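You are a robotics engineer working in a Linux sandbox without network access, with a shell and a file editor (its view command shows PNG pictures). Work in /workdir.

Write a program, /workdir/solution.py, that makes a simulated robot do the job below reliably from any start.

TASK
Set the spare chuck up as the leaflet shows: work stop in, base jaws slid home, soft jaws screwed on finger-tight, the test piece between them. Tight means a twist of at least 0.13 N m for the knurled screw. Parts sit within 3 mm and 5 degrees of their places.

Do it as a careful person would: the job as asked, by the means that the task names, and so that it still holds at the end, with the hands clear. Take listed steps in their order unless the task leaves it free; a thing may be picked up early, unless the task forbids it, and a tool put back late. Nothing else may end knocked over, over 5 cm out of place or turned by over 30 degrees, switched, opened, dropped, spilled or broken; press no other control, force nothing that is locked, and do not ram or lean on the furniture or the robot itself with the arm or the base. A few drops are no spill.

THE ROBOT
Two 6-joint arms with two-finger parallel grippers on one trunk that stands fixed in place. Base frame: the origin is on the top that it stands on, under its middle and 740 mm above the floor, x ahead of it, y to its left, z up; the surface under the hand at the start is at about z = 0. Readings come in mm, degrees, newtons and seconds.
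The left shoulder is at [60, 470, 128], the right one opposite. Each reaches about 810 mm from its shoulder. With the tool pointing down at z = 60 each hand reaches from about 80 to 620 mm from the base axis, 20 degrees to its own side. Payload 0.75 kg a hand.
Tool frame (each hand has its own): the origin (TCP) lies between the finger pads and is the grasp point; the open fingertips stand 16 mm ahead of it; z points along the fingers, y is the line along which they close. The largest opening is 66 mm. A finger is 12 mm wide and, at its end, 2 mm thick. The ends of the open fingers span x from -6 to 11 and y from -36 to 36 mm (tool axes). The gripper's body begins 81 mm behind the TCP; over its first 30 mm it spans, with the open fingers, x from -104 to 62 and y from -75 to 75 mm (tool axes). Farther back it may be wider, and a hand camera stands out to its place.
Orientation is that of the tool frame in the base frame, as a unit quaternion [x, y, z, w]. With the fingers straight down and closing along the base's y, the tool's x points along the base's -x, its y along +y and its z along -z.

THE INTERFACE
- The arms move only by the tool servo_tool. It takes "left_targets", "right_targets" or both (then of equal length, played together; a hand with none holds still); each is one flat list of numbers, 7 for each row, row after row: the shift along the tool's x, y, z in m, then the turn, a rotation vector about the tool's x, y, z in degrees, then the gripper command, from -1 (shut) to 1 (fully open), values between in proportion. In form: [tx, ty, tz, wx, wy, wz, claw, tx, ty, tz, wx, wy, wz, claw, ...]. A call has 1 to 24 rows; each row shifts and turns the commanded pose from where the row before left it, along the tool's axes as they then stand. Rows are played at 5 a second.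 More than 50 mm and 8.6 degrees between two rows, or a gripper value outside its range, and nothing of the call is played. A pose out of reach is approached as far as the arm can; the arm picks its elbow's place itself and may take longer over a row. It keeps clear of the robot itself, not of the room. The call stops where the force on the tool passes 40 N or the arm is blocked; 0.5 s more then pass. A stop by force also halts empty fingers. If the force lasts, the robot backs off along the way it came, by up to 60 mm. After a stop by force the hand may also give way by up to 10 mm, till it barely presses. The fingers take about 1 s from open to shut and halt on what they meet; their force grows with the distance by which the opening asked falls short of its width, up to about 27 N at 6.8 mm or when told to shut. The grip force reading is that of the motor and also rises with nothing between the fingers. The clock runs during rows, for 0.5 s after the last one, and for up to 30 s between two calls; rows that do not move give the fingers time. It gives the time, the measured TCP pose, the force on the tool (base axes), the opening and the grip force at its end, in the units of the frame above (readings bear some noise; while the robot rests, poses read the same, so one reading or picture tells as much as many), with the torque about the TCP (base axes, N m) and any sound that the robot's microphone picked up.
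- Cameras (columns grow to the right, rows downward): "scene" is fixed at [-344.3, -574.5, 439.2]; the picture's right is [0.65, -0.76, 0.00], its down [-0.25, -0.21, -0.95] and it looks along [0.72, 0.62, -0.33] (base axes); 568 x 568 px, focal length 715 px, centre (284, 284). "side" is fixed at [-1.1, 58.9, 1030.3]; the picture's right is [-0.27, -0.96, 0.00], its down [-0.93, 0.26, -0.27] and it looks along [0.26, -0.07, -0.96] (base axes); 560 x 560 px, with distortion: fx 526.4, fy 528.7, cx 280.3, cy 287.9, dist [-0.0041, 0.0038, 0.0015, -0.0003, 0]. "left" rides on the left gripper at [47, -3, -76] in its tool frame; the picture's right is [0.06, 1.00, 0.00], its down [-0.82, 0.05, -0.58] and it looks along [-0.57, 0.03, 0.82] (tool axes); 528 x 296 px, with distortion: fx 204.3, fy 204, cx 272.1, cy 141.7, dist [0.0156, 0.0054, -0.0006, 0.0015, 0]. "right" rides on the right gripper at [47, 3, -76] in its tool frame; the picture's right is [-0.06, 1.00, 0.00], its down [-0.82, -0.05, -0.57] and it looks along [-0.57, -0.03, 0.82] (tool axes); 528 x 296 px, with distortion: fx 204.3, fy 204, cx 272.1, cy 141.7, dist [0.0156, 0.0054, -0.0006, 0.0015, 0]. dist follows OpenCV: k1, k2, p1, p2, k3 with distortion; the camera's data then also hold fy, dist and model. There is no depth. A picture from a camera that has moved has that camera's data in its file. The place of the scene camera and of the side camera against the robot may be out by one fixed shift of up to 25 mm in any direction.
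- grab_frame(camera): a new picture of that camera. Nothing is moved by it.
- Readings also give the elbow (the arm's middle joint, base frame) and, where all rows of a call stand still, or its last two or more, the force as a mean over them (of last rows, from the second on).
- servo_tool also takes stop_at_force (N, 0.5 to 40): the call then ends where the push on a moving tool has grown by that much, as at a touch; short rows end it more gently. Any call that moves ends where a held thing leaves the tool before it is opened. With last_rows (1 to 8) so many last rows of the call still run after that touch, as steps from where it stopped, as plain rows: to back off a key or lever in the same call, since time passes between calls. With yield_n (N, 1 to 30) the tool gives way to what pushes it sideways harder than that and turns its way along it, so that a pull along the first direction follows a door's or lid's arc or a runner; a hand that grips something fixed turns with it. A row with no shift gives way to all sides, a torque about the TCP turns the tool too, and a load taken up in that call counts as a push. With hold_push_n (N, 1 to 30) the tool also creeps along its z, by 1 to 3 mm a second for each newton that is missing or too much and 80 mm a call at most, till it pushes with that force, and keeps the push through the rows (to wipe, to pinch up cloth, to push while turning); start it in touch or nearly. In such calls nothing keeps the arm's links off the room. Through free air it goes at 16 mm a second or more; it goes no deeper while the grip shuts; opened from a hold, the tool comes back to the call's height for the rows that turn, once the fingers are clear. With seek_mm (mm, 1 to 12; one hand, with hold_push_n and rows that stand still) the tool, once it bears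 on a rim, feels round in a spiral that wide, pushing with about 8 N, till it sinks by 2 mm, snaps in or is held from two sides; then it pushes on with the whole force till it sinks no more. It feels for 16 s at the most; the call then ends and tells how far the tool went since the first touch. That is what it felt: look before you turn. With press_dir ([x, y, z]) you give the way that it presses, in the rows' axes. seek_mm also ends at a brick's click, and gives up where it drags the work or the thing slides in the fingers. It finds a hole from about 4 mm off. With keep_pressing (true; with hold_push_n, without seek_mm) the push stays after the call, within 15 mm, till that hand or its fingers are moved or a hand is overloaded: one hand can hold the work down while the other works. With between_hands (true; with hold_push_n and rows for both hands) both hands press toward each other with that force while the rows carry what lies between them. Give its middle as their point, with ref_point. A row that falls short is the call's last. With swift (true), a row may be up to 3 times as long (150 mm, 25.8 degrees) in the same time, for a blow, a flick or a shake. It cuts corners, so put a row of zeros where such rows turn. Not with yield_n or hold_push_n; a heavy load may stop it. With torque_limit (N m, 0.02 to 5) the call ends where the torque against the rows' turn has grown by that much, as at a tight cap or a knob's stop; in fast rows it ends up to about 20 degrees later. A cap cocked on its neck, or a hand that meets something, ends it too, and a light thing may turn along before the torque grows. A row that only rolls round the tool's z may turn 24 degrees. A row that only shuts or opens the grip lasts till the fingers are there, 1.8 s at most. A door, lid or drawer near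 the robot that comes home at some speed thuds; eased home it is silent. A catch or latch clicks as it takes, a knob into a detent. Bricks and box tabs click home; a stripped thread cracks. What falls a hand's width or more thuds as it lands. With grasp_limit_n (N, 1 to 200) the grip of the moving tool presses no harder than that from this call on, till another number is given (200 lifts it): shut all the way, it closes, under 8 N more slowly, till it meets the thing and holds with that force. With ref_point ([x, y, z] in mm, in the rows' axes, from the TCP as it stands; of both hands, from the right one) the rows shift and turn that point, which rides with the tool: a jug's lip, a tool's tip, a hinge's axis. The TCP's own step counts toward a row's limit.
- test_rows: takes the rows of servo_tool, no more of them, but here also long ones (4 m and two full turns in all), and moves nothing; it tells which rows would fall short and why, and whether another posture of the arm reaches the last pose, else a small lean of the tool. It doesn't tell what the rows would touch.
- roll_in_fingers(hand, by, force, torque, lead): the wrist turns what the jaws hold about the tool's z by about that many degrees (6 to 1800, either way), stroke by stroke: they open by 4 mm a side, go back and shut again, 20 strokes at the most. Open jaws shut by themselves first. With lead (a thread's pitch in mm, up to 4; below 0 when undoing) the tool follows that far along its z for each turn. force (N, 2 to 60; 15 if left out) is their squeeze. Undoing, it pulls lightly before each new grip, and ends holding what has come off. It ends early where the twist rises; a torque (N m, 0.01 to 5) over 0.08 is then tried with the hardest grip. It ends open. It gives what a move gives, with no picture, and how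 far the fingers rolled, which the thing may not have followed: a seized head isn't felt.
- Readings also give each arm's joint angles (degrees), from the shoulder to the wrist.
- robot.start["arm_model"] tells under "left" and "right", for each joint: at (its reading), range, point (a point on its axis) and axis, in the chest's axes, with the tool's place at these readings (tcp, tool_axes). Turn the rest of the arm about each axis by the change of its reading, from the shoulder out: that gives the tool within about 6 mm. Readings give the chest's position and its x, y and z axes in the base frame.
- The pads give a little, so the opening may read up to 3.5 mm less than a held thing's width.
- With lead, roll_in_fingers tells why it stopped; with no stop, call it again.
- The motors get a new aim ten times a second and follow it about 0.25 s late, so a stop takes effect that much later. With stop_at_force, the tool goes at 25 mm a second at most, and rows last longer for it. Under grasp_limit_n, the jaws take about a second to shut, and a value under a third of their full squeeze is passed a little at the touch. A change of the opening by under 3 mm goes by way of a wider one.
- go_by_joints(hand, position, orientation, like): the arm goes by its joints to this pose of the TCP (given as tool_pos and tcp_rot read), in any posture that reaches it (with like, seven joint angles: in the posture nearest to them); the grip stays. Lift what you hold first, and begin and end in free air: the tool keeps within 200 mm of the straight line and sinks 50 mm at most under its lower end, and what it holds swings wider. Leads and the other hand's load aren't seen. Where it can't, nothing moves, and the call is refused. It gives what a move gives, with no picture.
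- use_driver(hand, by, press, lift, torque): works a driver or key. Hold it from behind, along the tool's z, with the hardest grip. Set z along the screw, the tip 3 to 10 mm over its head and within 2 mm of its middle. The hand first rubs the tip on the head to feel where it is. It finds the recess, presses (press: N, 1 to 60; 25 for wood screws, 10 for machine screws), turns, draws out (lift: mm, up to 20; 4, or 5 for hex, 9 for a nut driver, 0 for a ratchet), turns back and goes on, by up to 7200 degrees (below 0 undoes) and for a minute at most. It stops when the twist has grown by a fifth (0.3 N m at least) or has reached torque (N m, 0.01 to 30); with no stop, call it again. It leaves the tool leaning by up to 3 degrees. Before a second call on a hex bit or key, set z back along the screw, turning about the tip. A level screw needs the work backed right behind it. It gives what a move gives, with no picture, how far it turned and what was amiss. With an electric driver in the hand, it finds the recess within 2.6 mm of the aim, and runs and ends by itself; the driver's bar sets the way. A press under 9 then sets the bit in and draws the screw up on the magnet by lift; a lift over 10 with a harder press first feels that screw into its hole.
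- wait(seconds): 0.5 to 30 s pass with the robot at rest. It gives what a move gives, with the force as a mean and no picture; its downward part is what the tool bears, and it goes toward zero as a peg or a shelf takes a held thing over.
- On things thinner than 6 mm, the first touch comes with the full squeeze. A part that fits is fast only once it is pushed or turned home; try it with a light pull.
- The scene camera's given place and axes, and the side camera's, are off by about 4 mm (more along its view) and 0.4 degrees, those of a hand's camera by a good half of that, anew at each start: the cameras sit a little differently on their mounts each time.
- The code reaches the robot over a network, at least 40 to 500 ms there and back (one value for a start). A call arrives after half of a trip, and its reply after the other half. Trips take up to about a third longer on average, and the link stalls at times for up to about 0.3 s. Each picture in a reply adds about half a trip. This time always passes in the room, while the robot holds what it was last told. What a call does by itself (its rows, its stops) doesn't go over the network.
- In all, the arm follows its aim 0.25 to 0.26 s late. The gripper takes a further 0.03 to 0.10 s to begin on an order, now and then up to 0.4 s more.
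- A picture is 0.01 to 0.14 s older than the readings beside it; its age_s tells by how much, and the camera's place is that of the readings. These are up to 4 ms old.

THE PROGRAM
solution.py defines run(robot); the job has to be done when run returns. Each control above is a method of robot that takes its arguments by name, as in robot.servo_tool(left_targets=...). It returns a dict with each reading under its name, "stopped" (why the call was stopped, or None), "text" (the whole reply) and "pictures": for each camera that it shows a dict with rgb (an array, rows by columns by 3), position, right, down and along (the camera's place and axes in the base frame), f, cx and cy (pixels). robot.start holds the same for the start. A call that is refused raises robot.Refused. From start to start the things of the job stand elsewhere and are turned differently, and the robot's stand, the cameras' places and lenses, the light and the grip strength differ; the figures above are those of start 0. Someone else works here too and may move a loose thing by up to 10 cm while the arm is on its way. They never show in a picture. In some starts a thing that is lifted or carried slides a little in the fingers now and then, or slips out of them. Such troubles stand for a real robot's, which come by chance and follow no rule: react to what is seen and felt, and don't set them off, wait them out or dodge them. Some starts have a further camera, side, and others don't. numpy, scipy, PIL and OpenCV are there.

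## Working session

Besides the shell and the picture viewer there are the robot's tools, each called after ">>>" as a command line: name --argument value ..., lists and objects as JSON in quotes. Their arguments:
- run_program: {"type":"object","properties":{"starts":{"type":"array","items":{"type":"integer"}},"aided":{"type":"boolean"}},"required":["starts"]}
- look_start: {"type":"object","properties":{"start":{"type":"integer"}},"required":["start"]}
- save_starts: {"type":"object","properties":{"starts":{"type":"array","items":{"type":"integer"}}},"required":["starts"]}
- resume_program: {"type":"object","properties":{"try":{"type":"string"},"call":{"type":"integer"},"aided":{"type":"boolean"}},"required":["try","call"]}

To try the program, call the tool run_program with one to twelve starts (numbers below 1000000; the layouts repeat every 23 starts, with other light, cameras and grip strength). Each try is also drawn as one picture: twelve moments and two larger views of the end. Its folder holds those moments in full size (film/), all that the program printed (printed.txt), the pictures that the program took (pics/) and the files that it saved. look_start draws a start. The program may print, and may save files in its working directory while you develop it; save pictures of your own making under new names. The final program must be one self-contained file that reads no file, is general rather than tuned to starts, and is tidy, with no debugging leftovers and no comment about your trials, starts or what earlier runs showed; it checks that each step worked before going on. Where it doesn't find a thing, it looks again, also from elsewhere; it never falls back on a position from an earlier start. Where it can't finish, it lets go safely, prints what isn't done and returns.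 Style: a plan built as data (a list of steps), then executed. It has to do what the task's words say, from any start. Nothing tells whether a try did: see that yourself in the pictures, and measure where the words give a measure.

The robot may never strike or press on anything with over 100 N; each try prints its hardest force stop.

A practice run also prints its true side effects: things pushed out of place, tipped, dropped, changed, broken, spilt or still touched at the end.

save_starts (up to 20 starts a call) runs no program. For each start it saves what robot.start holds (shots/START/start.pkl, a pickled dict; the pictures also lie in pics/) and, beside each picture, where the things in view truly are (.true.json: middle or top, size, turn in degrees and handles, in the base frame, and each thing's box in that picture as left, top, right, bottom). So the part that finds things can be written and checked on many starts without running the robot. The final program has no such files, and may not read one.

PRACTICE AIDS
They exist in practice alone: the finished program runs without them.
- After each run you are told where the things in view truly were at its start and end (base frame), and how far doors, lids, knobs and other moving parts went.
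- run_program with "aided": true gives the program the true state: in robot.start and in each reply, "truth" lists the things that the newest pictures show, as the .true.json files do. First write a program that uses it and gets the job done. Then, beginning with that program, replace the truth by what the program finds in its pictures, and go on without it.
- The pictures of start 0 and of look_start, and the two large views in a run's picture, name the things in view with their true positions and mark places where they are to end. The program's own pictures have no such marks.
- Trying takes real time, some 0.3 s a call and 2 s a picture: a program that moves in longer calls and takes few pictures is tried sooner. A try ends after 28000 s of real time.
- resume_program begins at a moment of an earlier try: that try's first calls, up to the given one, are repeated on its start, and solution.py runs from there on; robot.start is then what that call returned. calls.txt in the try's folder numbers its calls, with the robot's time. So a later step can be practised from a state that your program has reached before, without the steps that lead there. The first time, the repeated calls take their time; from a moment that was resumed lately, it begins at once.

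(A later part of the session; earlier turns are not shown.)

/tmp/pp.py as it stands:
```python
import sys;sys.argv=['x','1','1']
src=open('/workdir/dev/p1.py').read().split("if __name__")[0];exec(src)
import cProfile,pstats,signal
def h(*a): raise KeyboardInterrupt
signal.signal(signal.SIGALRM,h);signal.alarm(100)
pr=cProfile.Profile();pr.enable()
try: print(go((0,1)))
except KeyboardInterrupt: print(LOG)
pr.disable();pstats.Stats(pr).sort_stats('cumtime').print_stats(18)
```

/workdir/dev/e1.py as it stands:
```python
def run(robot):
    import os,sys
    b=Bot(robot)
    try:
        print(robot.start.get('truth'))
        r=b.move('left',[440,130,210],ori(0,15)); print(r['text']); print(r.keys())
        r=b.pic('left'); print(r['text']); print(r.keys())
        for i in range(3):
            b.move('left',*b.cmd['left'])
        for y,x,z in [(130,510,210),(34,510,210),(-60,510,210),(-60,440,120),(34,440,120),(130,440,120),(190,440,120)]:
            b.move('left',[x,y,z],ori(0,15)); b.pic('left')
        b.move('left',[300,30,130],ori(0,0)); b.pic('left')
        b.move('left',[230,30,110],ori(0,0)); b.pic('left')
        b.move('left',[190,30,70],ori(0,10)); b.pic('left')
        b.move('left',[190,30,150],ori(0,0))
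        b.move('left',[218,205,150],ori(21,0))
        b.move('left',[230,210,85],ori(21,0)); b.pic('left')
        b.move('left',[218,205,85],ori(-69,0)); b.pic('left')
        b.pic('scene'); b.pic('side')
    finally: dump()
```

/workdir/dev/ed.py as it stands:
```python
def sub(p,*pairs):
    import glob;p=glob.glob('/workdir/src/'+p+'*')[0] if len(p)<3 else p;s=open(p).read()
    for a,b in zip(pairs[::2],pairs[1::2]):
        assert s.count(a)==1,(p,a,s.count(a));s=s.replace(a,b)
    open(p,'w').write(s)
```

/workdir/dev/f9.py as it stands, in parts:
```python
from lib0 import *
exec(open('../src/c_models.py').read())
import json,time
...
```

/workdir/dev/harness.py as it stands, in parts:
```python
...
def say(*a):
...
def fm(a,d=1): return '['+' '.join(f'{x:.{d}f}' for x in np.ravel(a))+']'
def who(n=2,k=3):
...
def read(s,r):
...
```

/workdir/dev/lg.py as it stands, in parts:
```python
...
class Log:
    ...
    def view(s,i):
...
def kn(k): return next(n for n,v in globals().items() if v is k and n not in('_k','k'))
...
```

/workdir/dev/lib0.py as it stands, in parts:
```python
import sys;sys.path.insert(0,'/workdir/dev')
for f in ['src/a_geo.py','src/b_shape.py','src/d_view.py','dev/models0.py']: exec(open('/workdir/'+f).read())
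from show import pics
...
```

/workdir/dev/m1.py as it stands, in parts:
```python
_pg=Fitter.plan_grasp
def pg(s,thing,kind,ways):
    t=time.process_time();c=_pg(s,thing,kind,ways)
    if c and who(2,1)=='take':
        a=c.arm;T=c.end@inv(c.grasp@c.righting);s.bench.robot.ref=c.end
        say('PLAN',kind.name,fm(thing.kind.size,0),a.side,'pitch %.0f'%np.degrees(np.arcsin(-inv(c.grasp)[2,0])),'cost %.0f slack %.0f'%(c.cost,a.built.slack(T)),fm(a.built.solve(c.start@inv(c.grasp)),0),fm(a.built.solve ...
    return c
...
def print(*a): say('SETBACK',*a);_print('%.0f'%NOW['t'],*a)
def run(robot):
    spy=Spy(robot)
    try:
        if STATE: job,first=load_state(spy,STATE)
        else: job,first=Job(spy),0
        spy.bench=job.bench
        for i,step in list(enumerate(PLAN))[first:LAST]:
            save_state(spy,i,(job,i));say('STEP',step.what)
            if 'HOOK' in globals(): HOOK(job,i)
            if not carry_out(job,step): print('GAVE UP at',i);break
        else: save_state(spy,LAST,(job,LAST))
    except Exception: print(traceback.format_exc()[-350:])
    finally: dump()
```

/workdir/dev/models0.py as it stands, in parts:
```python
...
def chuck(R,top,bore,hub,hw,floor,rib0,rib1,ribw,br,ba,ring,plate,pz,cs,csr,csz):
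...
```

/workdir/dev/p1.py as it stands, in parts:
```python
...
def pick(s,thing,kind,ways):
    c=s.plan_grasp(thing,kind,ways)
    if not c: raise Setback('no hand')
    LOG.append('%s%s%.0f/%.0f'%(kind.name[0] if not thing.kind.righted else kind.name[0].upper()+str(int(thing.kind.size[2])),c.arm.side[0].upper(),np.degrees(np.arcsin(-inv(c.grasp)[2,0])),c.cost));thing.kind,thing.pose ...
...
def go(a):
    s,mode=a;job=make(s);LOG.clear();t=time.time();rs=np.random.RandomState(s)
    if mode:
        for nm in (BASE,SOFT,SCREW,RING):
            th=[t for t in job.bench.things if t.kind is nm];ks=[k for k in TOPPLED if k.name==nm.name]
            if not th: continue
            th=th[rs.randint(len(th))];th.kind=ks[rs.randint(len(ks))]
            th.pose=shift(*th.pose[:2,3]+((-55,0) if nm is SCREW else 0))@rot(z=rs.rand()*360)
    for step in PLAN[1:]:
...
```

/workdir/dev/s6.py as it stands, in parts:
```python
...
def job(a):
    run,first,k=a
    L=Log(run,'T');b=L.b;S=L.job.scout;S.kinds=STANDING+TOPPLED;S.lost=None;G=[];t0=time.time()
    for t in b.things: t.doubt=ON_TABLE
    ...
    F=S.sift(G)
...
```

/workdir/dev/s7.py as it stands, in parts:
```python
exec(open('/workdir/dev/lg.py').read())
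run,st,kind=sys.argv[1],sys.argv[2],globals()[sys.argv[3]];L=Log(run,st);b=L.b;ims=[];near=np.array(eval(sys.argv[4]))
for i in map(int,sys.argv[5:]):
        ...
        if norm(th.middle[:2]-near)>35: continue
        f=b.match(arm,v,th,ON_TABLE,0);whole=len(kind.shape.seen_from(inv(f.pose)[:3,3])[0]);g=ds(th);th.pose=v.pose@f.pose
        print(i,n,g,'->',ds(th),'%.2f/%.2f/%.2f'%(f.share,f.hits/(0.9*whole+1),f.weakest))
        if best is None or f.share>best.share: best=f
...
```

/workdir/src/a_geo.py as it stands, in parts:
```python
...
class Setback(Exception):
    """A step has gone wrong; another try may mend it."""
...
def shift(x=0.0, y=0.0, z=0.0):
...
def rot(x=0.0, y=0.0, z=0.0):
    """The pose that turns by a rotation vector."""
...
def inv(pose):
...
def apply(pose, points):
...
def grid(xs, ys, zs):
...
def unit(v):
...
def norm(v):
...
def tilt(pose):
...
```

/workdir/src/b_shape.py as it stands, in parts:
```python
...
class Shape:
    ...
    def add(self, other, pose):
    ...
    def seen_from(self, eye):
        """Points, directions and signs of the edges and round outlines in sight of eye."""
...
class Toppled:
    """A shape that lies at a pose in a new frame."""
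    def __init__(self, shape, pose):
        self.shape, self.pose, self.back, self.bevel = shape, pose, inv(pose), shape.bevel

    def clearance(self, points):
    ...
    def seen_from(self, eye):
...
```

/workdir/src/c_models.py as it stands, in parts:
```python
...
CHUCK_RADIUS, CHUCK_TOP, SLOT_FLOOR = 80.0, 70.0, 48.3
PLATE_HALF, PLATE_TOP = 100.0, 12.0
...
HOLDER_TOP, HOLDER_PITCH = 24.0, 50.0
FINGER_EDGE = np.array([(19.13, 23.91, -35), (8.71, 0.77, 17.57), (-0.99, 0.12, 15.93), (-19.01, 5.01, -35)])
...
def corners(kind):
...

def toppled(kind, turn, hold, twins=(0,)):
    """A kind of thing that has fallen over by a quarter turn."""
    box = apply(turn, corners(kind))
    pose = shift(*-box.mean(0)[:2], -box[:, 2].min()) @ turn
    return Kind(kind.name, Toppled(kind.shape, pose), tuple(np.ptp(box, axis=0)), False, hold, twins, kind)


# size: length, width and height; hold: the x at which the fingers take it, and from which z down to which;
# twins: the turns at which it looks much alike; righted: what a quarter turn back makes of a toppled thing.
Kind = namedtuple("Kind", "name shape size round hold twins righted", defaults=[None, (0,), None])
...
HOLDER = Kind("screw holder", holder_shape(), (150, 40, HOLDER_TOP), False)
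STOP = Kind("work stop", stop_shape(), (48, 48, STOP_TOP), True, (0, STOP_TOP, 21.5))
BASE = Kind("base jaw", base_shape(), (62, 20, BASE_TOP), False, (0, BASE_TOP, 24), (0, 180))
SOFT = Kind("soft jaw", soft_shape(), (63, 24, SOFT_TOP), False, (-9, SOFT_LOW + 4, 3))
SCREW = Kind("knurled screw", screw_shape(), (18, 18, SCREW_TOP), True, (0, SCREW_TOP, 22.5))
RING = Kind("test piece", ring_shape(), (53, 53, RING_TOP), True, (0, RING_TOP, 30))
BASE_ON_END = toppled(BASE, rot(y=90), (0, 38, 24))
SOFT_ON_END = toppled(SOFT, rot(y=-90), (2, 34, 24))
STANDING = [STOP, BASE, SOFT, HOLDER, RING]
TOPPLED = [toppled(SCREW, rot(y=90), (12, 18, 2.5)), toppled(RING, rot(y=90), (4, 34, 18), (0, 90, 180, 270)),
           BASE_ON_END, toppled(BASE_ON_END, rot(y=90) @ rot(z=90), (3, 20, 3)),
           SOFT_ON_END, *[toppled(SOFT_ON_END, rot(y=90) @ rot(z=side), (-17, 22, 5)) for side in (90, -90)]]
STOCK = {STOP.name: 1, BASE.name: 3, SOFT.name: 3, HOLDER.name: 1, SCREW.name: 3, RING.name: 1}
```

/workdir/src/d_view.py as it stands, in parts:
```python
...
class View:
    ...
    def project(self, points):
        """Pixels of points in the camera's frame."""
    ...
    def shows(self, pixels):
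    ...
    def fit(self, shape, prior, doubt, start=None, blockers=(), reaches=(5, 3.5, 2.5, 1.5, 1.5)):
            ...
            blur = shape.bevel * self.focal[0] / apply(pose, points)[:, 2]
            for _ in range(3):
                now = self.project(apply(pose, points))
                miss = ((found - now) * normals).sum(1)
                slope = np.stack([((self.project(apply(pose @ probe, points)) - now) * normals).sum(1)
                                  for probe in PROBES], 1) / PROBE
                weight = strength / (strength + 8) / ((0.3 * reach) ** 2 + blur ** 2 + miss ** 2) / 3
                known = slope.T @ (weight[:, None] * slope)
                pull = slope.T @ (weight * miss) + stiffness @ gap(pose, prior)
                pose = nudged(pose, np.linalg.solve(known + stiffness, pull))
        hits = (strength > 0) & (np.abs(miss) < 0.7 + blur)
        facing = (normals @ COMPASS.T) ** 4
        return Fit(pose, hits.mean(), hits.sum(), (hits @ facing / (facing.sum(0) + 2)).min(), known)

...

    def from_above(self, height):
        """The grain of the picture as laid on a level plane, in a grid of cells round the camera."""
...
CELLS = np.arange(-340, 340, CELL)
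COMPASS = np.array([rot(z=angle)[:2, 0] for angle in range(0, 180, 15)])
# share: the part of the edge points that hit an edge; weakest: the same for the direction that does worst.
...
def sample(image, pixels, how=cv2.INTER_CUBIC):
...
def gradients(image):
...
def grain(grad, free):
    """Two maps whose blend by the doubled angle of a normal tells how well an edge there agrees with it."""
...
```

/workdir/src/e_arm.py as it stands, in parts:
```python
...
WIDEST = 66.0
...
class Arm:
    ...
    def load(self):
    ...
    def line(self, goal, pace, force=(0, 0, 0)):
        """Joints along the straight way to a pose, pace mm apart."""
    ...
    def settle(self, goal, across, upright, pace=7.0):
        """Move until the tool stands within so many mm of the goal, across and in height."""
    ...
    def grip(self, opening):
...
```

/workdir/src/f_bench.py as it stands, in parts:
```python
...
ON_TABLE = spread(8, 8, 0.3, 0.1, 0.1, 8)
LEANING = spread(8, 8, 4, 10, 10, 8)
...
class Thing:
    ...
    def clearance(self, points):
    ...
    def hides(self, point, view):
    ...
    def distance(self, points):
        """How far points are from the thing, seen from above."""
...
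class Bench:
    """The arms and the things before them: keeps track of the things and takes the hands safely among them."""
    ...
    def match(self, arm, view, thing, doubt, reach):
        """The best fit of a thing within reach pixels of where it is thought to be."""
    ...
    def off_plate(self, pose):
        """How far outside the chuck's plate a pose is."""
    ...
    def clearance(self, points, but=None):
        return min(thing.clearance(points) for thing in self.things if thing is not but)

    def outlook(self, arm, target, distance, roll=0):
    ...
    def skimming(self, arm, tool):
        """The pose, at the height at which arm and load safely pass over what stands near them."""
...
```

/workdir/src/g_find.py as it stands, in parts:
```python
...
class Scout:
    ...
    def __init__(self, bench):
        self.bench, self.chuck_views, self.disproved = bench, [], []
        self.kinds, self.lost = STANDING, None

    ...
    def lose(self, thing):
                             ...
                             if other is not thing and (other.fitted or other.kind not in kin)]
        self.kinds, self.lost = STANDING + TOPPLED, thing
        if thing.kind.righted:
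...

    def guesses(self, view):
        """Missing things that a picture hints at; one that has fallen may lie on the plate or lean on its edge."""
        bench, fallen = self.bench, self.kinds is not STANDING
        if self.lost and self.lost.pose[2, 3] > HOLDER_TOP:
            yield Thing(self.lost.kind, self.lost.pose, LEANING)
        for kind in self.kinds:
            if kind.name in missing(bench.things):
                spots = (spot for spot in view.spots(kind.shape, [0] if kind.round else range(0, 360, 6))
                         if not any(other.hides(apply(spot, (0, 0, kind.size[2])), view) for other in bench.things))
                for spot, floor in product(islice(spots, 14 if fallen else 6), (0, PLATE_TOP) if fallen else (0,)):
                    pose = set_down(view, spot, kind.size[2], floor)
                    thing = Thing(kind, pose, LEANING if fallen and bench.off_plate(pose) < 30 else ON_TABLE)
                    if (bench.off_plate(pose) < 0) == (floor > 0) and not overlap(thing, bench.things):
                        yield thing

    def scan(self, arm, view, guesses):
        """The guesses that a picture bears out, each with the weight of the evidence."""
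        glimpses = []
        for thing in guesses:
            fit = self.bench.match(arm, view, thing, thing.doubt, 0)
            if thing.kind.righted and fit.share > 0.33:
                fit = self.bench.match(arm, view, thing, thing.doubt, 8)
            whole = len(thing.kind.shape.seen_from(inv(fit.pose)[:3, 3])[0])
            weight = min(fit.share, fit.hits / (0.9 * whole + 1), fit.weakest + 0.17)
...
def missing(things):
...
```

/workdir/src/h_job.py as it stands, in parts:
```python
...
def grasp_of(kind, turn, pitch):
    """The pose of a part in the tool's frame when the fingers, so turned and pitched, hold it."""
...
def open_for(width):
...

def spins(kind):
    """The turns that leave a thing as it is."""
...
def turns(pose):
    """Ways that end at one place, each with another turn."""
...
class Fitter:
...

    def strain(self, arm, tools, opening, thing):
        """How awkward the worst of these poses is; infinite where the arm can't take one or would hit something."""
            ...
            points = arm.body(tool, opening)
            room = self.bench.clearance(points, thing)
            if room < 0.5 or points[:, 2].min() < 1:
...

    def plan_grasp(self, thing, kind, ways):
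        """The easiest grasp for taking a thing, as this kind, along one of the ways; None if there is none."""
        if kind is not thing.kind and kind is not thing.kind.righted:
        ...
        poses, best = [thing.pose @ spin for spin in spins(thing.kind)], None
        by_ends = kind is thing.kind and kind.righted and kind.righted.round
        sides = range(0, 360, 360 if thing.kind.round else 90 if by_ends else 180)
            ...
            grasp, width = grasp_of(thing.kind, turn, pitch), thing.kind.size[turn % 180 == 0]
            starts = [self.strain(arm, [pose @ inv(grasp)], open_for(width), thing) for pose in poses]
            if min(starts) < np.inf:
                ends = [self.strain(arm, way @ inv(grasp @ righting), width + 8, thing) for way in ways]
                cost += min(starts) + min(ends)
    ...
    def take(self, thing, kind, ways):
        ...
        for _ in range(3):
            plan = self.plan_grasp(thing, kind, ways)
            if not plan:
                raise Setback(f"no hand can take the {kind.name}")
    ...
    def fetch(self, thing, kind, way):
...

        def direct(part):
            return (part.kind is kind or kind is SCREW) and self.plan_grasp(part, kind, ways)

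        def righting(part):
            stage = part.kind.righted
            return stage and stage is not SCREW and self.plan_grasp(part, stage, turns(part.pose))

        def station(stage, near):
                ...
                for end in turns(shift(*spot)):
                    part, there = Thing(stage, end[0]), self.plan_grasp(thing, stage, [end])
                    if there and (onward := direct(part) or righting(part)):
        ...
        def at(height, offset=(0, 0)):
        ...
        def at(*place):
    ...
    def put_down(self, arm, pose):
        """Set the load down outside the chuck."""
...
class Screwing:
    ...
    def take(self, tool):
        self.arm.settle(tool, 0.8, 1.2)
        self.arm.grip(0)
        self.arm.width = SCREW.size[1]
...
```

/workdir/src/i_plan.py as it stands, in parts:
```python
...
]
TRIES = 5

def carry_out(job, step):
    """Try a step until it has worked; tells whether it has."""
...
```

View /workdir/v/a.png

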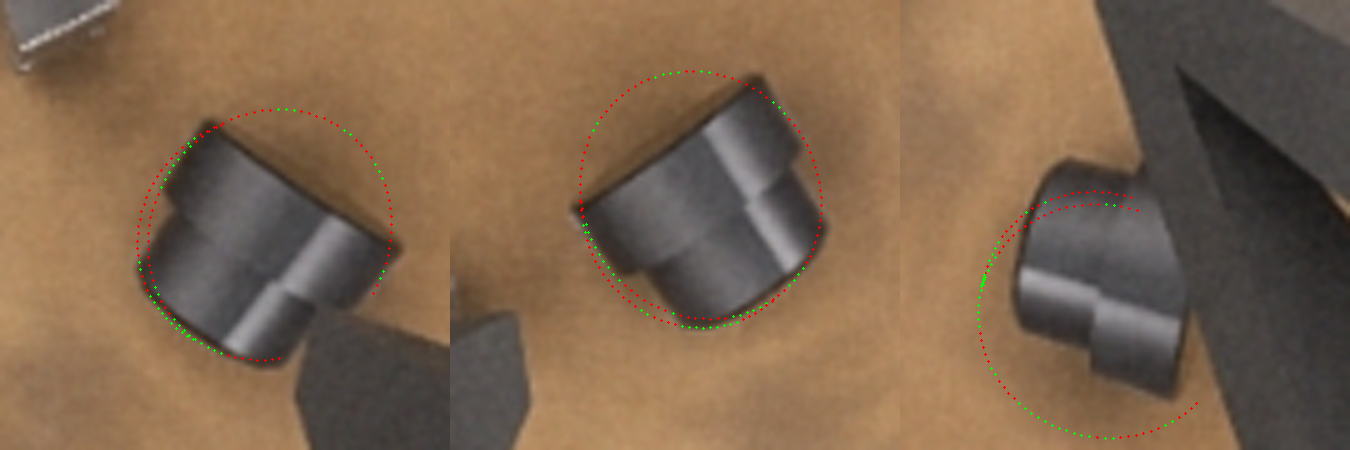

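```bash
cd /workdir && python3 - <<'E'
exec(open('dev/ed.py').read())
sub('b','''        self.shape, self.pose, self.back, self.bevel = shape, pose, inv(pose), shape.bevel
''','''        self.shape, self.pose, self.back = shape, pose, inv(pose)
        self.points, self.bevel = apply(pose, shape.points), shape.bevel
''')
sub('c','''    """A kind of thing that has fallen over by a quarter turn."""
    box = apply(turn, corners(kind))
    pose = shift(*-box.mean(0)[:2], -box[:, 2].min()) @ turn
    return Kind(kind.name, Toppled(kind.shape, pose), tuple(np.ptp(box, axis=0)), False, hold, twins, kind)
''','''    """The kind of thing that another becomes when it falls over by this turn."""
    points, width = apply(turn, kind.shape.points), np.ptp(apply(turn, corners(kind))[:, 1])
    low, high = points.min(0), points.max(0)
    pose = shift(-(low + high)[0] / 2, 0, -low[2]) @ turn
    size = ((high - low)[0], width, (high - low)[2])
    return Kind(kind.name, Toppled(kind.shape, pose), size, False, hold, twins, kind)
''',
"def toppled(kind, turn, hold, twins=(0,)):","def toppled(kind, turn, hold=None, twins=(0,)):",
"righted: what a quarter turn back makes of a toppled thing.","righted: what a toppled thing is when it has been turned back.")
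s=open('src/c_models.py').read();a=s.index('BASE_ON_END =');b=s.index('STOCK =')
s=s[:a]+'''STANDING = [STOP, BASE, SOFT, HOLDER, RING]
STOP_LYING = toppled(STOP, rot(y=76), (6, 32, 18))
BASE_ON_END = toppled(BASE, rot(y=90), (-3, 38, 24))
SOFT_ON_END = toppled(SOFT, rot(y=-90), (2, 34, 24))
SCREW_LYING = toppled(SCREW, rot(y=90), (12, 18, 2.5))
TOPPLED = [STOP_LYING, BASE_ON_END, SOFT_ON_END, SCREW_LYING,
           toppled(RING, rot(y=90), (4, 34, 18), (0, 90, 180, 270)),
           # on a side
           toppled(BASE_ON_END, rot(y=90) @ rot(z=90) @ shift(2.9), (3, 20, 3)),
           *[toppled(SOFT_ON_END, rot(y=90) @ rot(z=side), (-17, 22, 5)) for side in (90, -90)],
           # upside down; a kind without a hold is one that drops the rest of the way when it is let go
           toppled(toppled(STOP_LYING, rot(y=12)), rot(y=92), (0, 15, 2.5)),
           toppled(toppled(SOFT_ON_END, rot(y=-22)), rot(y=-88), (14, 28, 14)),
           toppled(SCREW_LYING, rot(y=90), (0, 20, 6))]
'''+s[b:]
open('src/c_models.py','w').write(s)
E
python3 - <<'E'
exec(open('/workdir/dev/lg.py').read())
ims=[]
for k in TOPPLED:
    p=k.shape.points;print(kn(k),np.round(k.size,1),p.min(0),p.max(0))
    im=np.full((400,200,3),255,np.uint8)
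    for q in p: cv2.circle(im,(int(100+2.8*q[0]),int(190-2.8*q[2])),1,(0,0,0),-1);cv2.circle(im,(int(100+2.8*q[0]),int(300-2.8*q[1])),1,(0,0,0),-1)
    for pitch,col in((45,(0,0,255)),(-45,(255,0,0))):
        f=apply(inv(grasp_of(k,0,pitch)),FINGER_EDGE);cv2.polylines(im,[np.int32(np.c_[100+2.8*f[:,0],190-2.8*f[:,2]])],False,col)
    cv2.line(im,(0,190),(200,190),(0,160,0));ims.append(im)
cv2.imwrite('/workdir/v/a.png',np.vstack([np.hstack(ims[:6]),np.hstack(ims[6:]+ims[:1])]))
E
```

```text
STOP_LYING [42.4 48.  49.7] [-21.2 -23.7   0. ] [21.2 23.7 49.7]
BASE_ON_END [39.4 20.  61.6] [-19.7  -9.9   0. ] [19.7  9.9 61.6]
SOFT_ON_END [29.7 24.  62.9] [-14.8 -12.1   0. ] [14.8 12.1 62.9]
SCREW_LYING [40.3 18.  17.8] [-20.2  -8.9   0. ] [20.1  8.9 17.8]
TOPPLED4 [46.3 53.  53.1] [-23.1 -26.5   0. ] [23.1 26.5 53.1]
TOPPLED5 [61.6 39.4 19.9] [-30.8 -16.8   0. ] [30.8 22.6 19.9]
TOPPLED6 [62.9 29.7 24.1] [-31.4 -14.8   0. ] [31.4 14.8 24.1]
TOPPLED7 [62.9 29.7 24.1] [-31.4 -14.8   0. ] [31.4 14.8 24.1]
TOPPLED8 [47.4 48.  33. ] [-23.7 -23.7   0. ] [23.7 23.7 33. ]
TOPPLED9 [69.2 24.  34.5] [-34.6 -12.1   0. ] [34.6 12.1 34.5]
TOPPLED10 [17.8 18.  40.3] [-8.9 -8.9  0. ] [ 8.9  8.9 40.3]
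```

View /workdir/v/a.png

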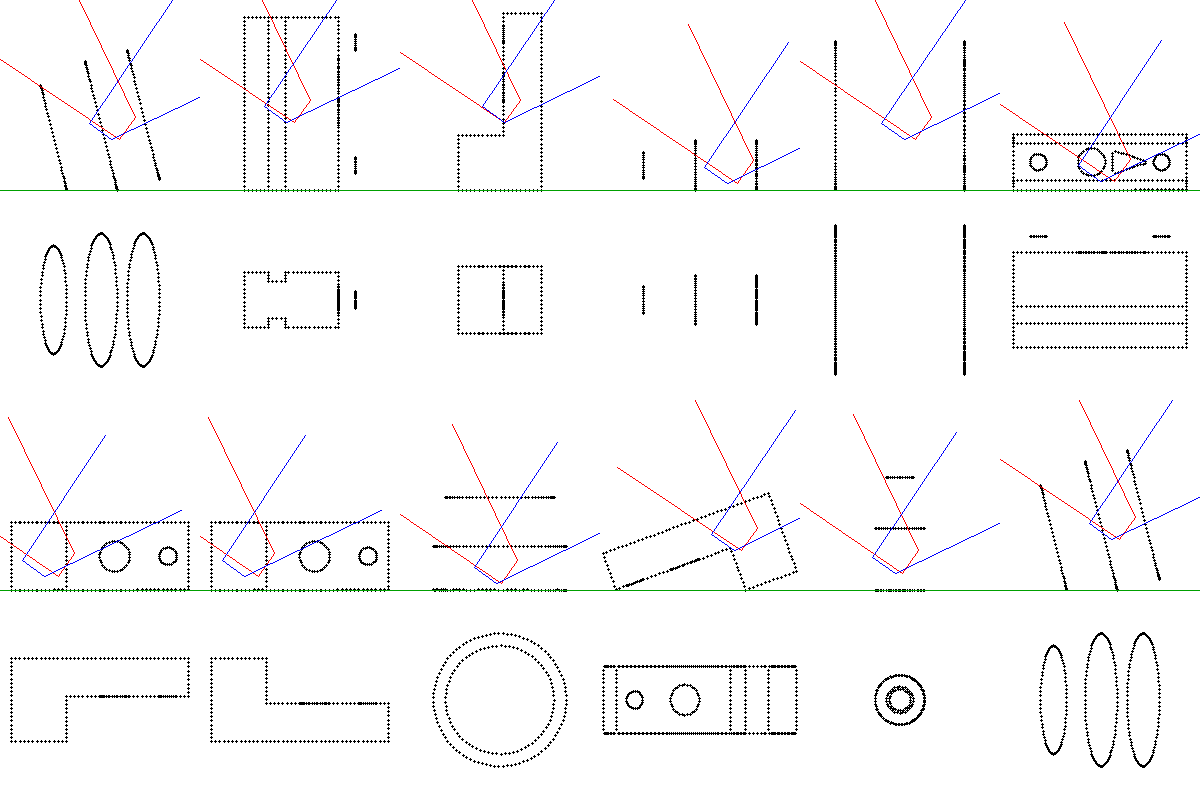

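```bash
cd /workdir && python3 - <<'E'
exec(open('dev/ed.py').read())
sub('c','''    points, width = apply(turn, kind.shape.points), np.ptp(apply(turn, corners(kind))[:, 1])
''','''    points = apply(turn, kind.shape.points)
''',"((high - low)[0], width, (high - low)[2])","((high - low)[0], -2 * low[1], (high - low)[2])","(2, 34, 24)","(4.5, 34, 24)")
s=open('src/d_view.py').read();a=s.index('    def from_above');b=s.index('COMPASS = ')
s=s[:a]+'''    def from_above(self, cells):
        """The grain of the picture as laid on a level grid of points."""
        pixels = self.project(apply(inv(self.pose), cells))
        return grain(gradients(sample(self.rgb, pixels)), self.shows(pixels))

    def spots(self, shape, turns, middle, reach):
        """The poses on a level floor at which the top edges of a shape match the picture, the best first."""
        steps = np.arange(-reach, reach, CELL)
        cells = middle + grid(steps, steps, 0).reshape(len(steps), -1, 3)
        points, ways, _ = shape.seen_from(np.array([0, 0, 400.0]))
        levels = np.rint(points[:, 2] / 12)
        scores = np.zeros((len(turns), len(steps), len(steps)), np.float32)
        half = int(norm(points[:, :2]).max() / CELL) + 1
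        for level in np.unique(levels):
            some = levels == level
            maps = self.from_above(cells + (0, 0, np.median(points[some, 2])))
            for score, turn in zip(scores, turns):
                col, row, _ = np.rint(apply(rot(z=turn), points[some]) / CELL).astype(int).T + half
                nx, ny, _ = apply(rot(z=turn + 90), ways[some]).T
                for k, blend in enumerate((nx * nx - ny * ny, 2 * nx * ny)):
                    stencil = np.zeros((2 * half + 1,) * 2, np.float32)
                    np.add.at(stencil, (row, col), blend / len(points))
                    score += cv2.filter2D(maps[..., k], -1, stencil, borderType=cv2.BORDER_CONSTANT)
        best = scores.max(0)
        peaks = np.argwhere((best == cv2.dilate(best, np.ones((13, 13)))) & (best > 0.14))
        return [shift(*cells[row, col]) @ rot(z=turns[scores[:, row, col].argmax()])
                for row, col in sorted(peaks, key=lambda peak: -best[tuple(peak)])]


CELL = 2.0
'''+s[b:]
open('src/d_view.py','w').write(s)
s=open('src/g_find.py').read();a=s.index('    def guesses');b=s.index('    def scan')
s=s[:a]+'''    def guesses(self, view):
        """Missing things that a picture hints at; one that has fallen may lie on the chuck or its plate."""
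        kinds, floors, most = STANDING, [(view.pose[:3, 3] * (1, 1, 0), 340)], 6
        if self.upset:
            kinds, most = STANDING + TOPPLED, 14
            floors += [(apply(self.bench.chuck.pose, (0, 0, z)), PLATE_HALF) for z in (PLATE_TOP, CHUCK_TOP)]
        if self.lost and self.lost.pose[2, 3] > HOLDER_TOP:
            yield Thing(self.lost.kind, self.lost.pose, LEANING)
        for kind, floor in product(kinds, floors):
            if kind.name in missing(self.bench.things):
                spots = view.spots(kind.shape, [0] if kind.round else range(0, 360, 6), *floor)
                things = (Thing(kind, spot, LEANING if self.upset and self.bench.off_plate(spot) < 30 else ON_TABLE)
                          for spot in spots)
                yield from islice((thing for thing in things if self.plausible(thing, view)), most)

    def plausible(self, thing, view):
        """Whether a thing could rest at its place and be seen there."""
        bench, top = self.bench, apply(thing.pose, (0, 0, thing.kind.size[2]))
        floor = CHUCK_TOP if bench.chuck.distance(top) < 0 else PLATE_TOP * (bench.off_plate(thing.pose) < 0)
        return abs(thing.pose[2, 3] - floor) < 1 and not any(
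            other.hides(top, view) or other is not bench.chuck and other.distance(top) < 5 for other in bench.things)

'''+s[b:]
open('src/g_find.py','w').write(s)
sub('g',"self.kinds, self.lost = STANDING, None","self.upset, self.lost = False, None","self.kinds, self.lost = STANDING + TOPPLED, thing","self.upset, self.lost = True, thing")
sub('h',"by_ends = kind is thing.kind and kind.righted and kind.righted.round","by_ends = kind is thing.kind and kind.righted in (SCREW, RING)",
'''        for _ in range(3):
            if not direct(thing):
                self.bench.things.remove(thing)
                stop = (thing.kind.righted and kind is not SCREW and station(thing.kind.righted, thing.middle)
                        or station(thing.kind, (thing.middle + way[-1][:3, 3]) / 2))
                self.bench.things.append(thing)
                if not stop:
                    raise Setback(f"no hand can bring the {kind.name} to its place")
                self.put_down(*self.pick(thing, *stop))
        return self.pick(thing, kind, ways)
''','''        for _ in range(5):
            if direct(thing):
                break
            stop = (thing.kind.righted not in (None, SCREW) and station(thing.kind.righted, thing.middle)
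                    or station(thing.kind, (thing.middle + way[-1][:3, 3]) / 2))
            if not stop:
                raise Setback(f"no hand can bring the {kind.name} to its place")
            self.put_down(*self.pick(thing, *stop))
            thing.kind = at_rest(thing.kind)
        return self.pick(thing, kind, ways)
''',
'''        def direct(part):
            return (part.kind is kind or kind is SCREW) and self.plan_grasp(part, kind, ways)

        def righting(part):
            stage = part.kind.righted
            return stage and stage is not SCREW and self.plan_grasp(part, stage, turns(part.pose))
''','''        def direct(part):
            return (part.kind is kind or kind is SCREW) and self.plan_grasp(part, kind, ways, thing)

        def righting(part):
            stage = part.kind.righted
            return stage not in (None, SCREW) and self.plan_grasp(part, stage, turns(part.pose), thing)
''',
"part, there = Thing(stage, end[0]), self.plan_grasp(thing, stage, [end])","part, there = Thing(at_rest(stage), end[0]), self.plan_grasp(thing, stage, [end], thing)",
'''    def plan_grasp(self, thing, kind, ways):
''','''    def plan_grasp(self, thing, kind, ways, but):
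''',"open_for(width), thing) for pose","open_for(width), but) for pose","width + 8, thing) for way","width + 8, but) for way",
"plan = self.plan_grasp(thing, kind, ways)\n","plan = self.plan_grasp(thing, kind, ways, thing)\n",
"def strain(self, arm, tools, opening, thing):","def strain(self, arm, tools, opening, but):","self.bench.clearance(points, thing)","self.bench.clearance(points, but)",
'''def spins(kind):''','''def at_rest(kind):
    return kind if kind.hold else kind.righted


def spins(kind):''',
'''        self.arm.settle(tool, 0.8, 1.2)
''','''        self.arm.settle(shift(z=13) @ tool, 2, 6)
        self.arm.settle(tool, 0.8, 1.2)
''')
sub('f',"        return min(thing.clearance(points) for thing in self.things if thing is not but)\n",
'''        """How near the points come to any of the things but one, as far as that is under 50 mm."""
        return min((thing.clearance(points) for thing in self.things
                    if thing is not but and thing.distance(points).min() < 80), default=50)
''')
sub('i',"TRIES = 5","TRIES = 7")
for f in('dev/m1.py','dev/m5.py'): sub(f,"def pg(s,thing,kind,ways):","def pg(s,thing,kind,ways,but):","_pg(s,thing,kind,ways)","_pg(s,thing,kind,ways,but)")
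sub('dev/p1.py',"c=s.plan_grasp(thing,kind,ways)","c=s.plan_grasp(thing,kind,ways,thing)","(BASE,SOFT,SCREW,RING)","(STOP,BASE,SOFT,SCREW,RING)")
sub('dev/s6.py',"S.kinds=STANDING+TOPPLED","S.upset=True");sub('dev/s4.py',"S.kinds=STANDING","S.upset=False")
E
python3 dev/build.py m1; python3 dev/s7.py 022s3 1 STOP_LYING 349,310 26 27 28; python3 /tmp/pp.py | cut -c1-250 | head -24
```

```text
['W49L-10/31', '(down)', 'wL0/0', 'B19L0/0', '(down)', 'B19L40/40', '(down)', 'B61L50/50', '(down)', 'bL0/0', 'bL0/0', 'bL20/55', 'S34L40/46', '(down)', 'S62R-40/76', '(down)', 'sR0/0', 'sR20/20', 'sR0/0']
         79676766 function calls (79448208 primitive calls) in 99.999 seconds

   Ordered by: cumulative time
   List reduced from 304 to 18 due to restriction <18>

   ncalls  tottime  percall  cumtime  percall filename:lineno(function)
        9    0.007    0.001  104.815   11.646 <string>:138(station)
        1    0.000    0.000  100.000  100.000 <string>:33(set_screw)
        8    0.000    0.000   99.990   12.499 <string>:29(w)
        8    0.000    0.000   99.989   12.499 <string>:26(fetch)
        8    0.000    0.000   99.989   12.499 <string>:127(fetch)
     1366    0.570    0.000   99.662    0.073 <string>:63(plan_grasp)
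101401/101400    4.972    0.000   96.771    0.001 <string>:45(strain)
      236    0.003    0.000   74.948    0.318 <string>:134(righting)
        5    0.000    0.000   53.284   10.657 <string>:164(lower)
        3    0.000    0.000   46.706   15.569 <string>:20(fit_base_jaw)
        3    0.000    0.000   46.706   15.569 <string>:191(slide)
517747/306991    0.349    0.000   45.514    0.000 {built-in method builtins.min}
    50201    0.042    0.000   45.493    0.001 <string>:114(clearance)
   260957    0.532    0.000   45.369    0.000 <string>:116(<genexpr>)
        4    0.000    0.000   41.581   10.395 <string>:24(stack)
   152207    3.049    0.000   30.623    0.000 <string>:39(solve)
   210756    0.259    0.000   23.153    0.000 <string>:33(clearance)Traceback (most recent call last):
  File "/workdir/dev/s7.py", line 5, in <module>
    for n,sp in enumerate(v.spots(kind.shape,range(0,360,6))[:25]):
                          ~~~~~~~^^^^^^^^^^^^^^^^^^^^^^^^^^^
TypeError: View.spots() missing 2 required positional arguments: 'middle' and 'reach'
```

View /workdir/v/a.png

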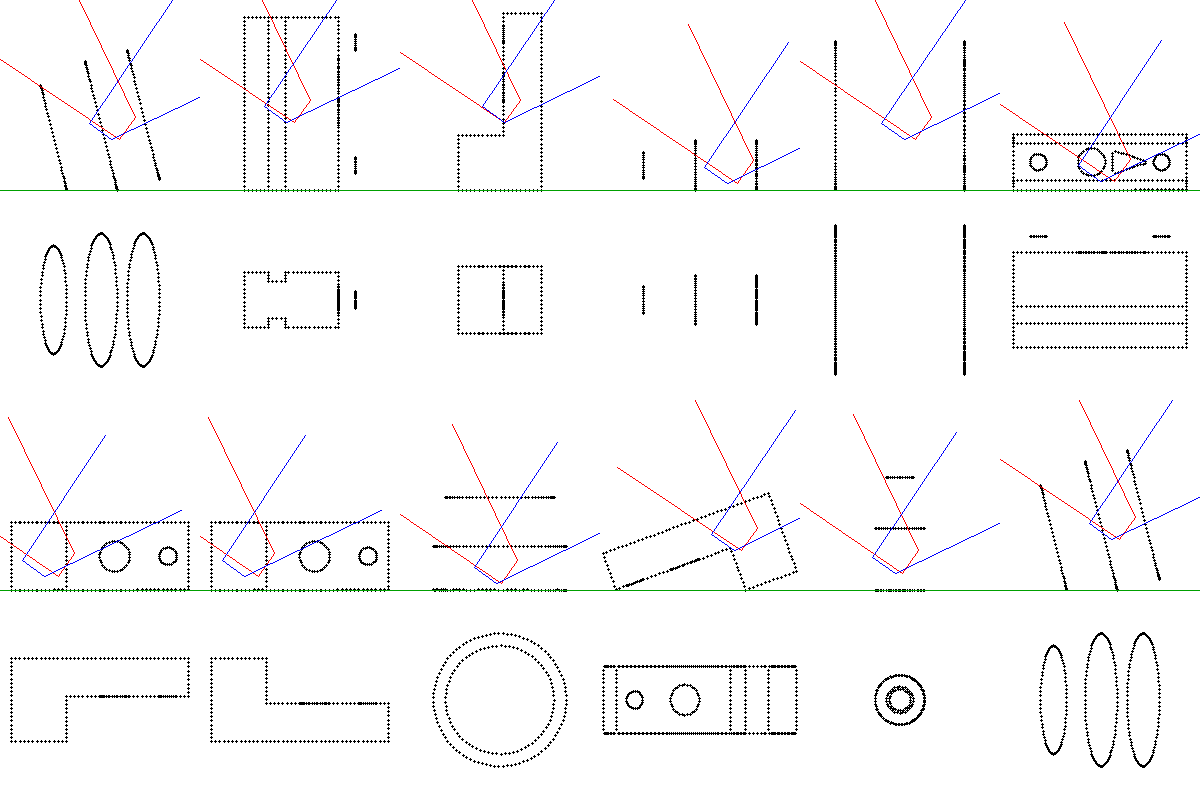

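```bash
cd /workdir && sed -i 's/v.spots(kind.shape,range(0,360,6))/v.spots(kind.shape,range(0,360,6),v.pose[:3,3]*(1,1,0),340)/' dev/s7.py && python3 dev/s7.py 022s3 1 STOP_LYING 349,310 26 27 28
cat > dev/m6.py <<'E'
# practice only: let go of parts on the way, tilted, so that the recovery gets exercised
DROP={'on':False}
TRIES=4
PLAN=PLAN[:11]+[PLAN[20],PLAN[-1]]
def HOOK(job,i):
    DROP.update(on=i in(1,3,6,9,11),F=job.fitter,rs=np.random.RandomState(int(abs(job.bench.chuck.pose[0,3])*1000)%100000+i))
_tv=Bench.travel
def tv(b,arm,goal):
    if not(arm.held and DROP['on'] and who(2,1) in('lower','slide')): return _tv(b,arm,goal)
    DROP['on']=False;rs,F=DROP['rs'],DROP['F'];th=arm.held
    for k in range(400):
        d=(goal-arm.tool)[:2,3];xy=arm.load[:2,3]+unit(d)*min(norm(d),rs.uniform(20,150))+rs.randn(2)*15
        if k<300 and b.chuck.distance((*xy,0))<0: continue
        R=rot(z=rs.rand()*360)@rot(x=rs.uniform(50,80))@rot(z=rs.choice([0,90,180,270])+rs.randn()*10)
        tool=shift(z=-8)@b.skimming(arm,shift(*xy)@R@inv(arm.grasp))
        if F.strain(arm,[tool],66,th)<30: break
    say('DROP',th.kind.name,fm(xy,0),'tilt %.0f'%tilt(R),k)
    _tv(b,arm,tool);arm.grip(WIDEST)
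Bench.travel=tv
E
cat dev/m1.py >> dev/m6.py; python3 - <<'E'
exec(open('/workdir/dev/ed.py').read())
sub('/workdir/dev/m6.py',"            if not carry_out(job,step): print('GAVE UP at',i);break\n","            if bad and i<11: continue\n            if not carry_out(job,step): print('GAVE UP at',i);bad=i>1\n","        spy.bench=job.bench\n","        spy.bench=job.bench;bad=False\n")
E
python3 dev/build.py m6
```

```text
26 0 STOP_LYING [353. 306.   0.] 18 -> STOP_LYING [352. 305.  -0.] 16 0.23/0.22/0.14
27 0 STOP_LYING [360. 308.   0.] 12 -> STOP_LYING [359. 308.  -0.] 4 0.32/0.35/0.23
28 4 STOP_LYING [366. 313.   0.] -168 -> STOP_LYING [365. 317.   1.] -162 0.55/0.43/0.45
```

View /workdir/v/a.png

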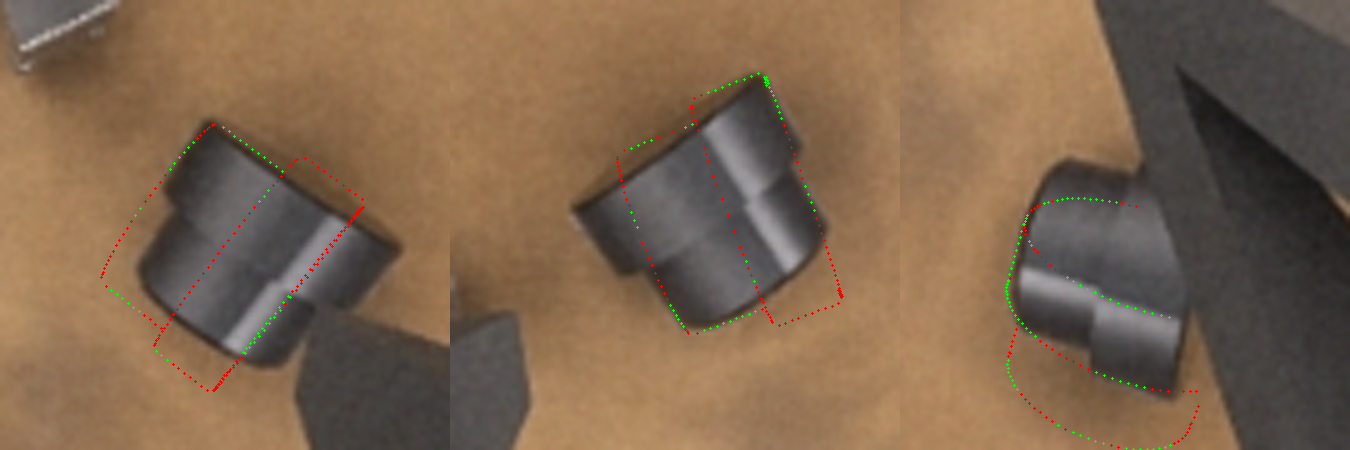

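```bash
cd /workdir && python3 - <<'E'
exec(open('dev/ed.py').read())
sub('c',"STOP_LYING = toppled(STOP, rot(y=76), (6, 32, 18))","STOP_LYING = toppled(STOP, rot(y=76), (6, 32, 18), (0, 90, 180, 270))")
sub('dev/s7.py',"b.match(arm,v,th,ON_TABLE,0)","b.match(arm,v,th,globals()[os.environ.get('D','ON_TABLE')],int(os.environ.get('R',0)))","run,st,kind=","import os\nrun,st,kind=","'%.2f/%.2f/%.2f'%(","'t%.0f %.2f/%.2f/%.2f'%(np.degrees(-th.pose[2,0]),")
E
python3 dev/s7.py 022s3 1 STOP_LYING 349,310 26 27 28; R=8 python3 dev/s7.py 022s3 1 STOP_LYING 349,310 26 27 28;  D=LEANING R=12 python3 dev/s7.py 022s3 1 STOP_LYING 349,310 26 27 28
```

```text
26 0 STOP_LYING [353. 306.   0.] 18 -> STOP_LYING [355. 310.  -2.] 112 t0 0.60/0.57/0.52
27 0 STOP_LYING [360. 308.   0.] 12 -> STOP_LYING [361. 310.  -0.] 106 t0 0.41/0.45/0.23
28 4 STOP_LYING [366. 313.   0.] -168 -> STOP_LYING [365. 317.   1.] -162 t0 0.55/0.43/0.45
26 0 STOP_LYING [353. 306.   0.] 18 -> STOP_LYING [355. 310.  -2.] 112 t0 0.60/0.57/0.52
27 0 STOP_LYING [360. 308.   0.] 12 -> STOP_LYING [355. 311.  -2.] 112 t0 0.64/0.71/0.55
28 4 STOP_LYING [366. 313.   0.] -168 -> STOP_LYING [355. 311.  -1.] 112 t0 0.62/0.41/0.51
26 0 STOP_LYING [353. 306.   0.] 18 -> STOP_LYING [353. 308.   1.] 113 t3 0.70/0.66/0.63
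27 0 STOP_LYING [360. 308.   0.] 12 -> STOP_LYING [359. 314.  -2.] 109 t-2 0.78/0.85/0.70
28 4 STOP_LYING [366. 313.   0.] -168 -> STOP_LYING [359. 313.  -2.] 109 t-1 0.70/0.47/0.60
```

View /workdir/v/a.png

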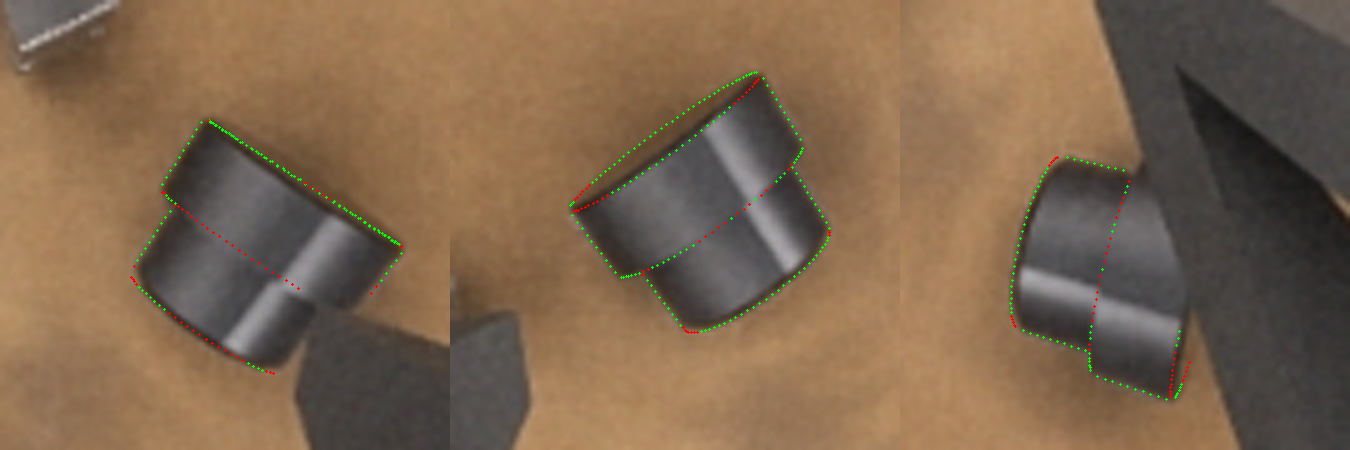

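```bash
cd /workdir && python3 dev/build.py m6
```

```text
(no output)
```

>>> run_program --starts '[0,12]' --aided true

```text
start 0: the program ran to its end; ended at 1166 s after 475 calls; force stops 0; side effects: none; picture: runs/023_start0/film.png
truly, at the start (base frame, mm): work stop middle [418.0, 185.0, 17.0], turned -116.0 degrees; base jaw middle [218.0, 205.0, 21.0], turned -159.0 degrees; soft jaw middle [186.0, -137.0, 15.0], turned -27.0 degrees; base jaw middle [217.0, 273.0, 21.0], turned 140.0 degrees; soft jaw middle [282.0, -127.0, 15.0], turned -6.0 degrees; base jaw middle [330.0, 320.0, 21.0], turned 170.0 degrees; soft jaw middle [252.0, -280.0, 15.0], turned -1.0 degrees; test piece middle [361.0, 384.0, 24.0], turned -95.0 degrees; knurled screw middle [377.0, -195.0, 25.0], turned -93.0 degrees; knurled screw middle [374.0, -245.0, 25.0], turned -93.0 degrees; knurled screw middle [372.0, -294.0, 25.0], turned -93.0 degrees; screw holder middle [374.0, -245.0, 12.0], turned -93.0 degrees; parts bin middle [535.0, -440.0, 63.0], turned -90.0 degrees; leaflet middle [570.0, 34.0, 133.0], turned -90.0 degrees
truly, at the end (base frame, mm): work stop middle [285.0, 50.0, 69.0], turned 71.0 degrees; base jaw middle [225.0, 50.0, 69.0], turned -180.0 degrees; soft jaw middle [316.0, 103.0, 97.0], turned 62.0 degrees; base jaw middle [317.0, 105.0, 69.0], turned 61.0 degrees; soft jaw middle [227.0, 50.0, 97.0], turned -180.0 degrees; base jaw middle [318.0, -7.0, 69.0], turned -60.0 degrees; soft jaw middle [317.0, -5.0, 97.0], turned -60.0 degrees; test piece middle [287.0, 50.0, 110.0], turned -67.0 degrees; knurled screw middle [222.0, 50.0, 102.0], turned -30.0 degrees; knurled screw middle [343.0, -125.0, 9.0], turned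 60.0 degrees; knurled screw middle [372.0, -294.0, 25.0], turned -93.0 degrees; screw holder middle [374.0, -245.0, 12.0], turned -93.0 degrees; parts bin middle [535.0, -440.0, 63.0], turned -90.0 degrees; g clamp middle [595.0, 490.0, 13.0], turned -80.0 degrees
160 put the work stop in: the work stop has slipped from the fingers
272 slide a base jaw home (slot 2): the base jaw has slipped from the fingers
568 put a soft jaw on (slot 2): the soft jaw has slipped from the fingers
836 set a screw in (slot 2): the knurled screw has slipped from the fingers
935 set a screw in (slot 2): the fingers didn't shut on the knurled screw
979 set a screw in (slot 2): the fingers didn't shut on the knurled screw
1039 set a screw in (slot 2): the fingers didn't shut on the knurled screw
1045 GAVE UP at 9
1108 put the test piece between the jaws: the test piece has slipped from the fingers

start 12: the program ran to its end; ended at 2550 s after 849 calls; force stops 0; side effects: none; picture: runs/023_start12/film.png
truly, at the start (base frame, mm): work stop middle [369.0, 236.0, 17.0], turned -80.0 degrees; base jaw middle [188.0, 204.0, 21.0], turned -178.0 degrees; soft jaw middle [161.0, -118.0, 15.0], turned 15.0 degrees; base jaw middle [309.0, 312.0, 21.0], turned -146.0 degrees; soft jaw middle [137.0, -196.0, 15.0], turned 4.0 degrees; base jaw middle [182.0, 334.0, 21.0], turned 84.0 degrees; soft jaw middle [224.0, -234.0, 15.0], turned 27.0 degrees; test piece middle [350.0, 387.0, 24.0], turned 83.0 degrees; knurled screw middle [371.0, -114.0, 25.0], turned -125.0 degrees; knurled screw middle [342.0, -155.0, 25.0], turned -125.0 degrees; knurled screw middle [313.0, -196.0, 25.0], turned -125.0 degrees; leaflet middle [519.0, 50.0, 133.0], turned -90.0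 degrees; screw holder middle [342.0, -155.0, 12.0], turned -125.0 degrees; parts bin middle [485.0, -440.0, 63.0], turned -90.0 degrees
truly, at the end (base frame, mm): work stop middle [401.0, 260.0, 17.0], turned -95.0 degrees; base jaw middle [175.0, 50.0, 69.0], turned -180.0 degrees; soft jaw middle [177.0, 50.0, 97.0], turned -180.0 degrees; base jaw middle [266.0, 105.0, 69.0], turned 61.0 degrees; soft jaw middle [265.0, 103.0, 97.0], turned 62.0 degrees; base jaw middle [266.0, -5.0, 69.0], turned -60.0 degrees; soft jaw middle [265.0, -3.0, 97.0], turned -60.0 degrees; test piece middle [241.0, 50.0, 94.0], turned -23.0 degrees; knurled screw middle [172.0, 50.0, 102.0], turned -90.0 degrees; knurled screw middle [342.0, -152.0, 32.0], turned -31.0 degrees; knurled screw middle [268.0, 107.0, 102.0], turned 30.0 degrees; parts bin middle [485.0, -440.0, 63.0], turned -90.0 degrees; screw holder middle [342.0, -155.0, 12.0], turned -125.0 degrees; g clamp middle [545.0, 490.0, 13.0], turned -80.0 degrees; leaflet middle [520.0, 50.0, 133.0], turned -90.0 degrees
132 put the work stop in: the work stop has slipped from the fingers
140 put the work stop in: no hand can bring the work stop to its place
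160 put the work stop in: no hand can bring the work stop to its place
172 put the work stop in: no hand can bring the work stop to its place
184 GAVE UP at 1
241 slide a base jaw home (slot 2): the base jaw has slipped from the fingers
311 slide a base jaw home (slot 2): the base jaw isn't where it was
524 put a soft jaw on (slot 2): the soft jaw has slipped from the fingers
767 set a screw in (slot 2): the knurled screw has slipped from the fingers
1256 set a screw in (slot 3): no knurled screw can be found
1454 set a screw in (slot 3): no knurled screw can be found
1652 set a screw in (slot 3): no knurled screw can be found
1856 set a screw in (slot 3): no knurled screw can be found
1862 GAVE UP at 10
1885 put the test piece between the jaws: the test piece has slipped from the fingers
```

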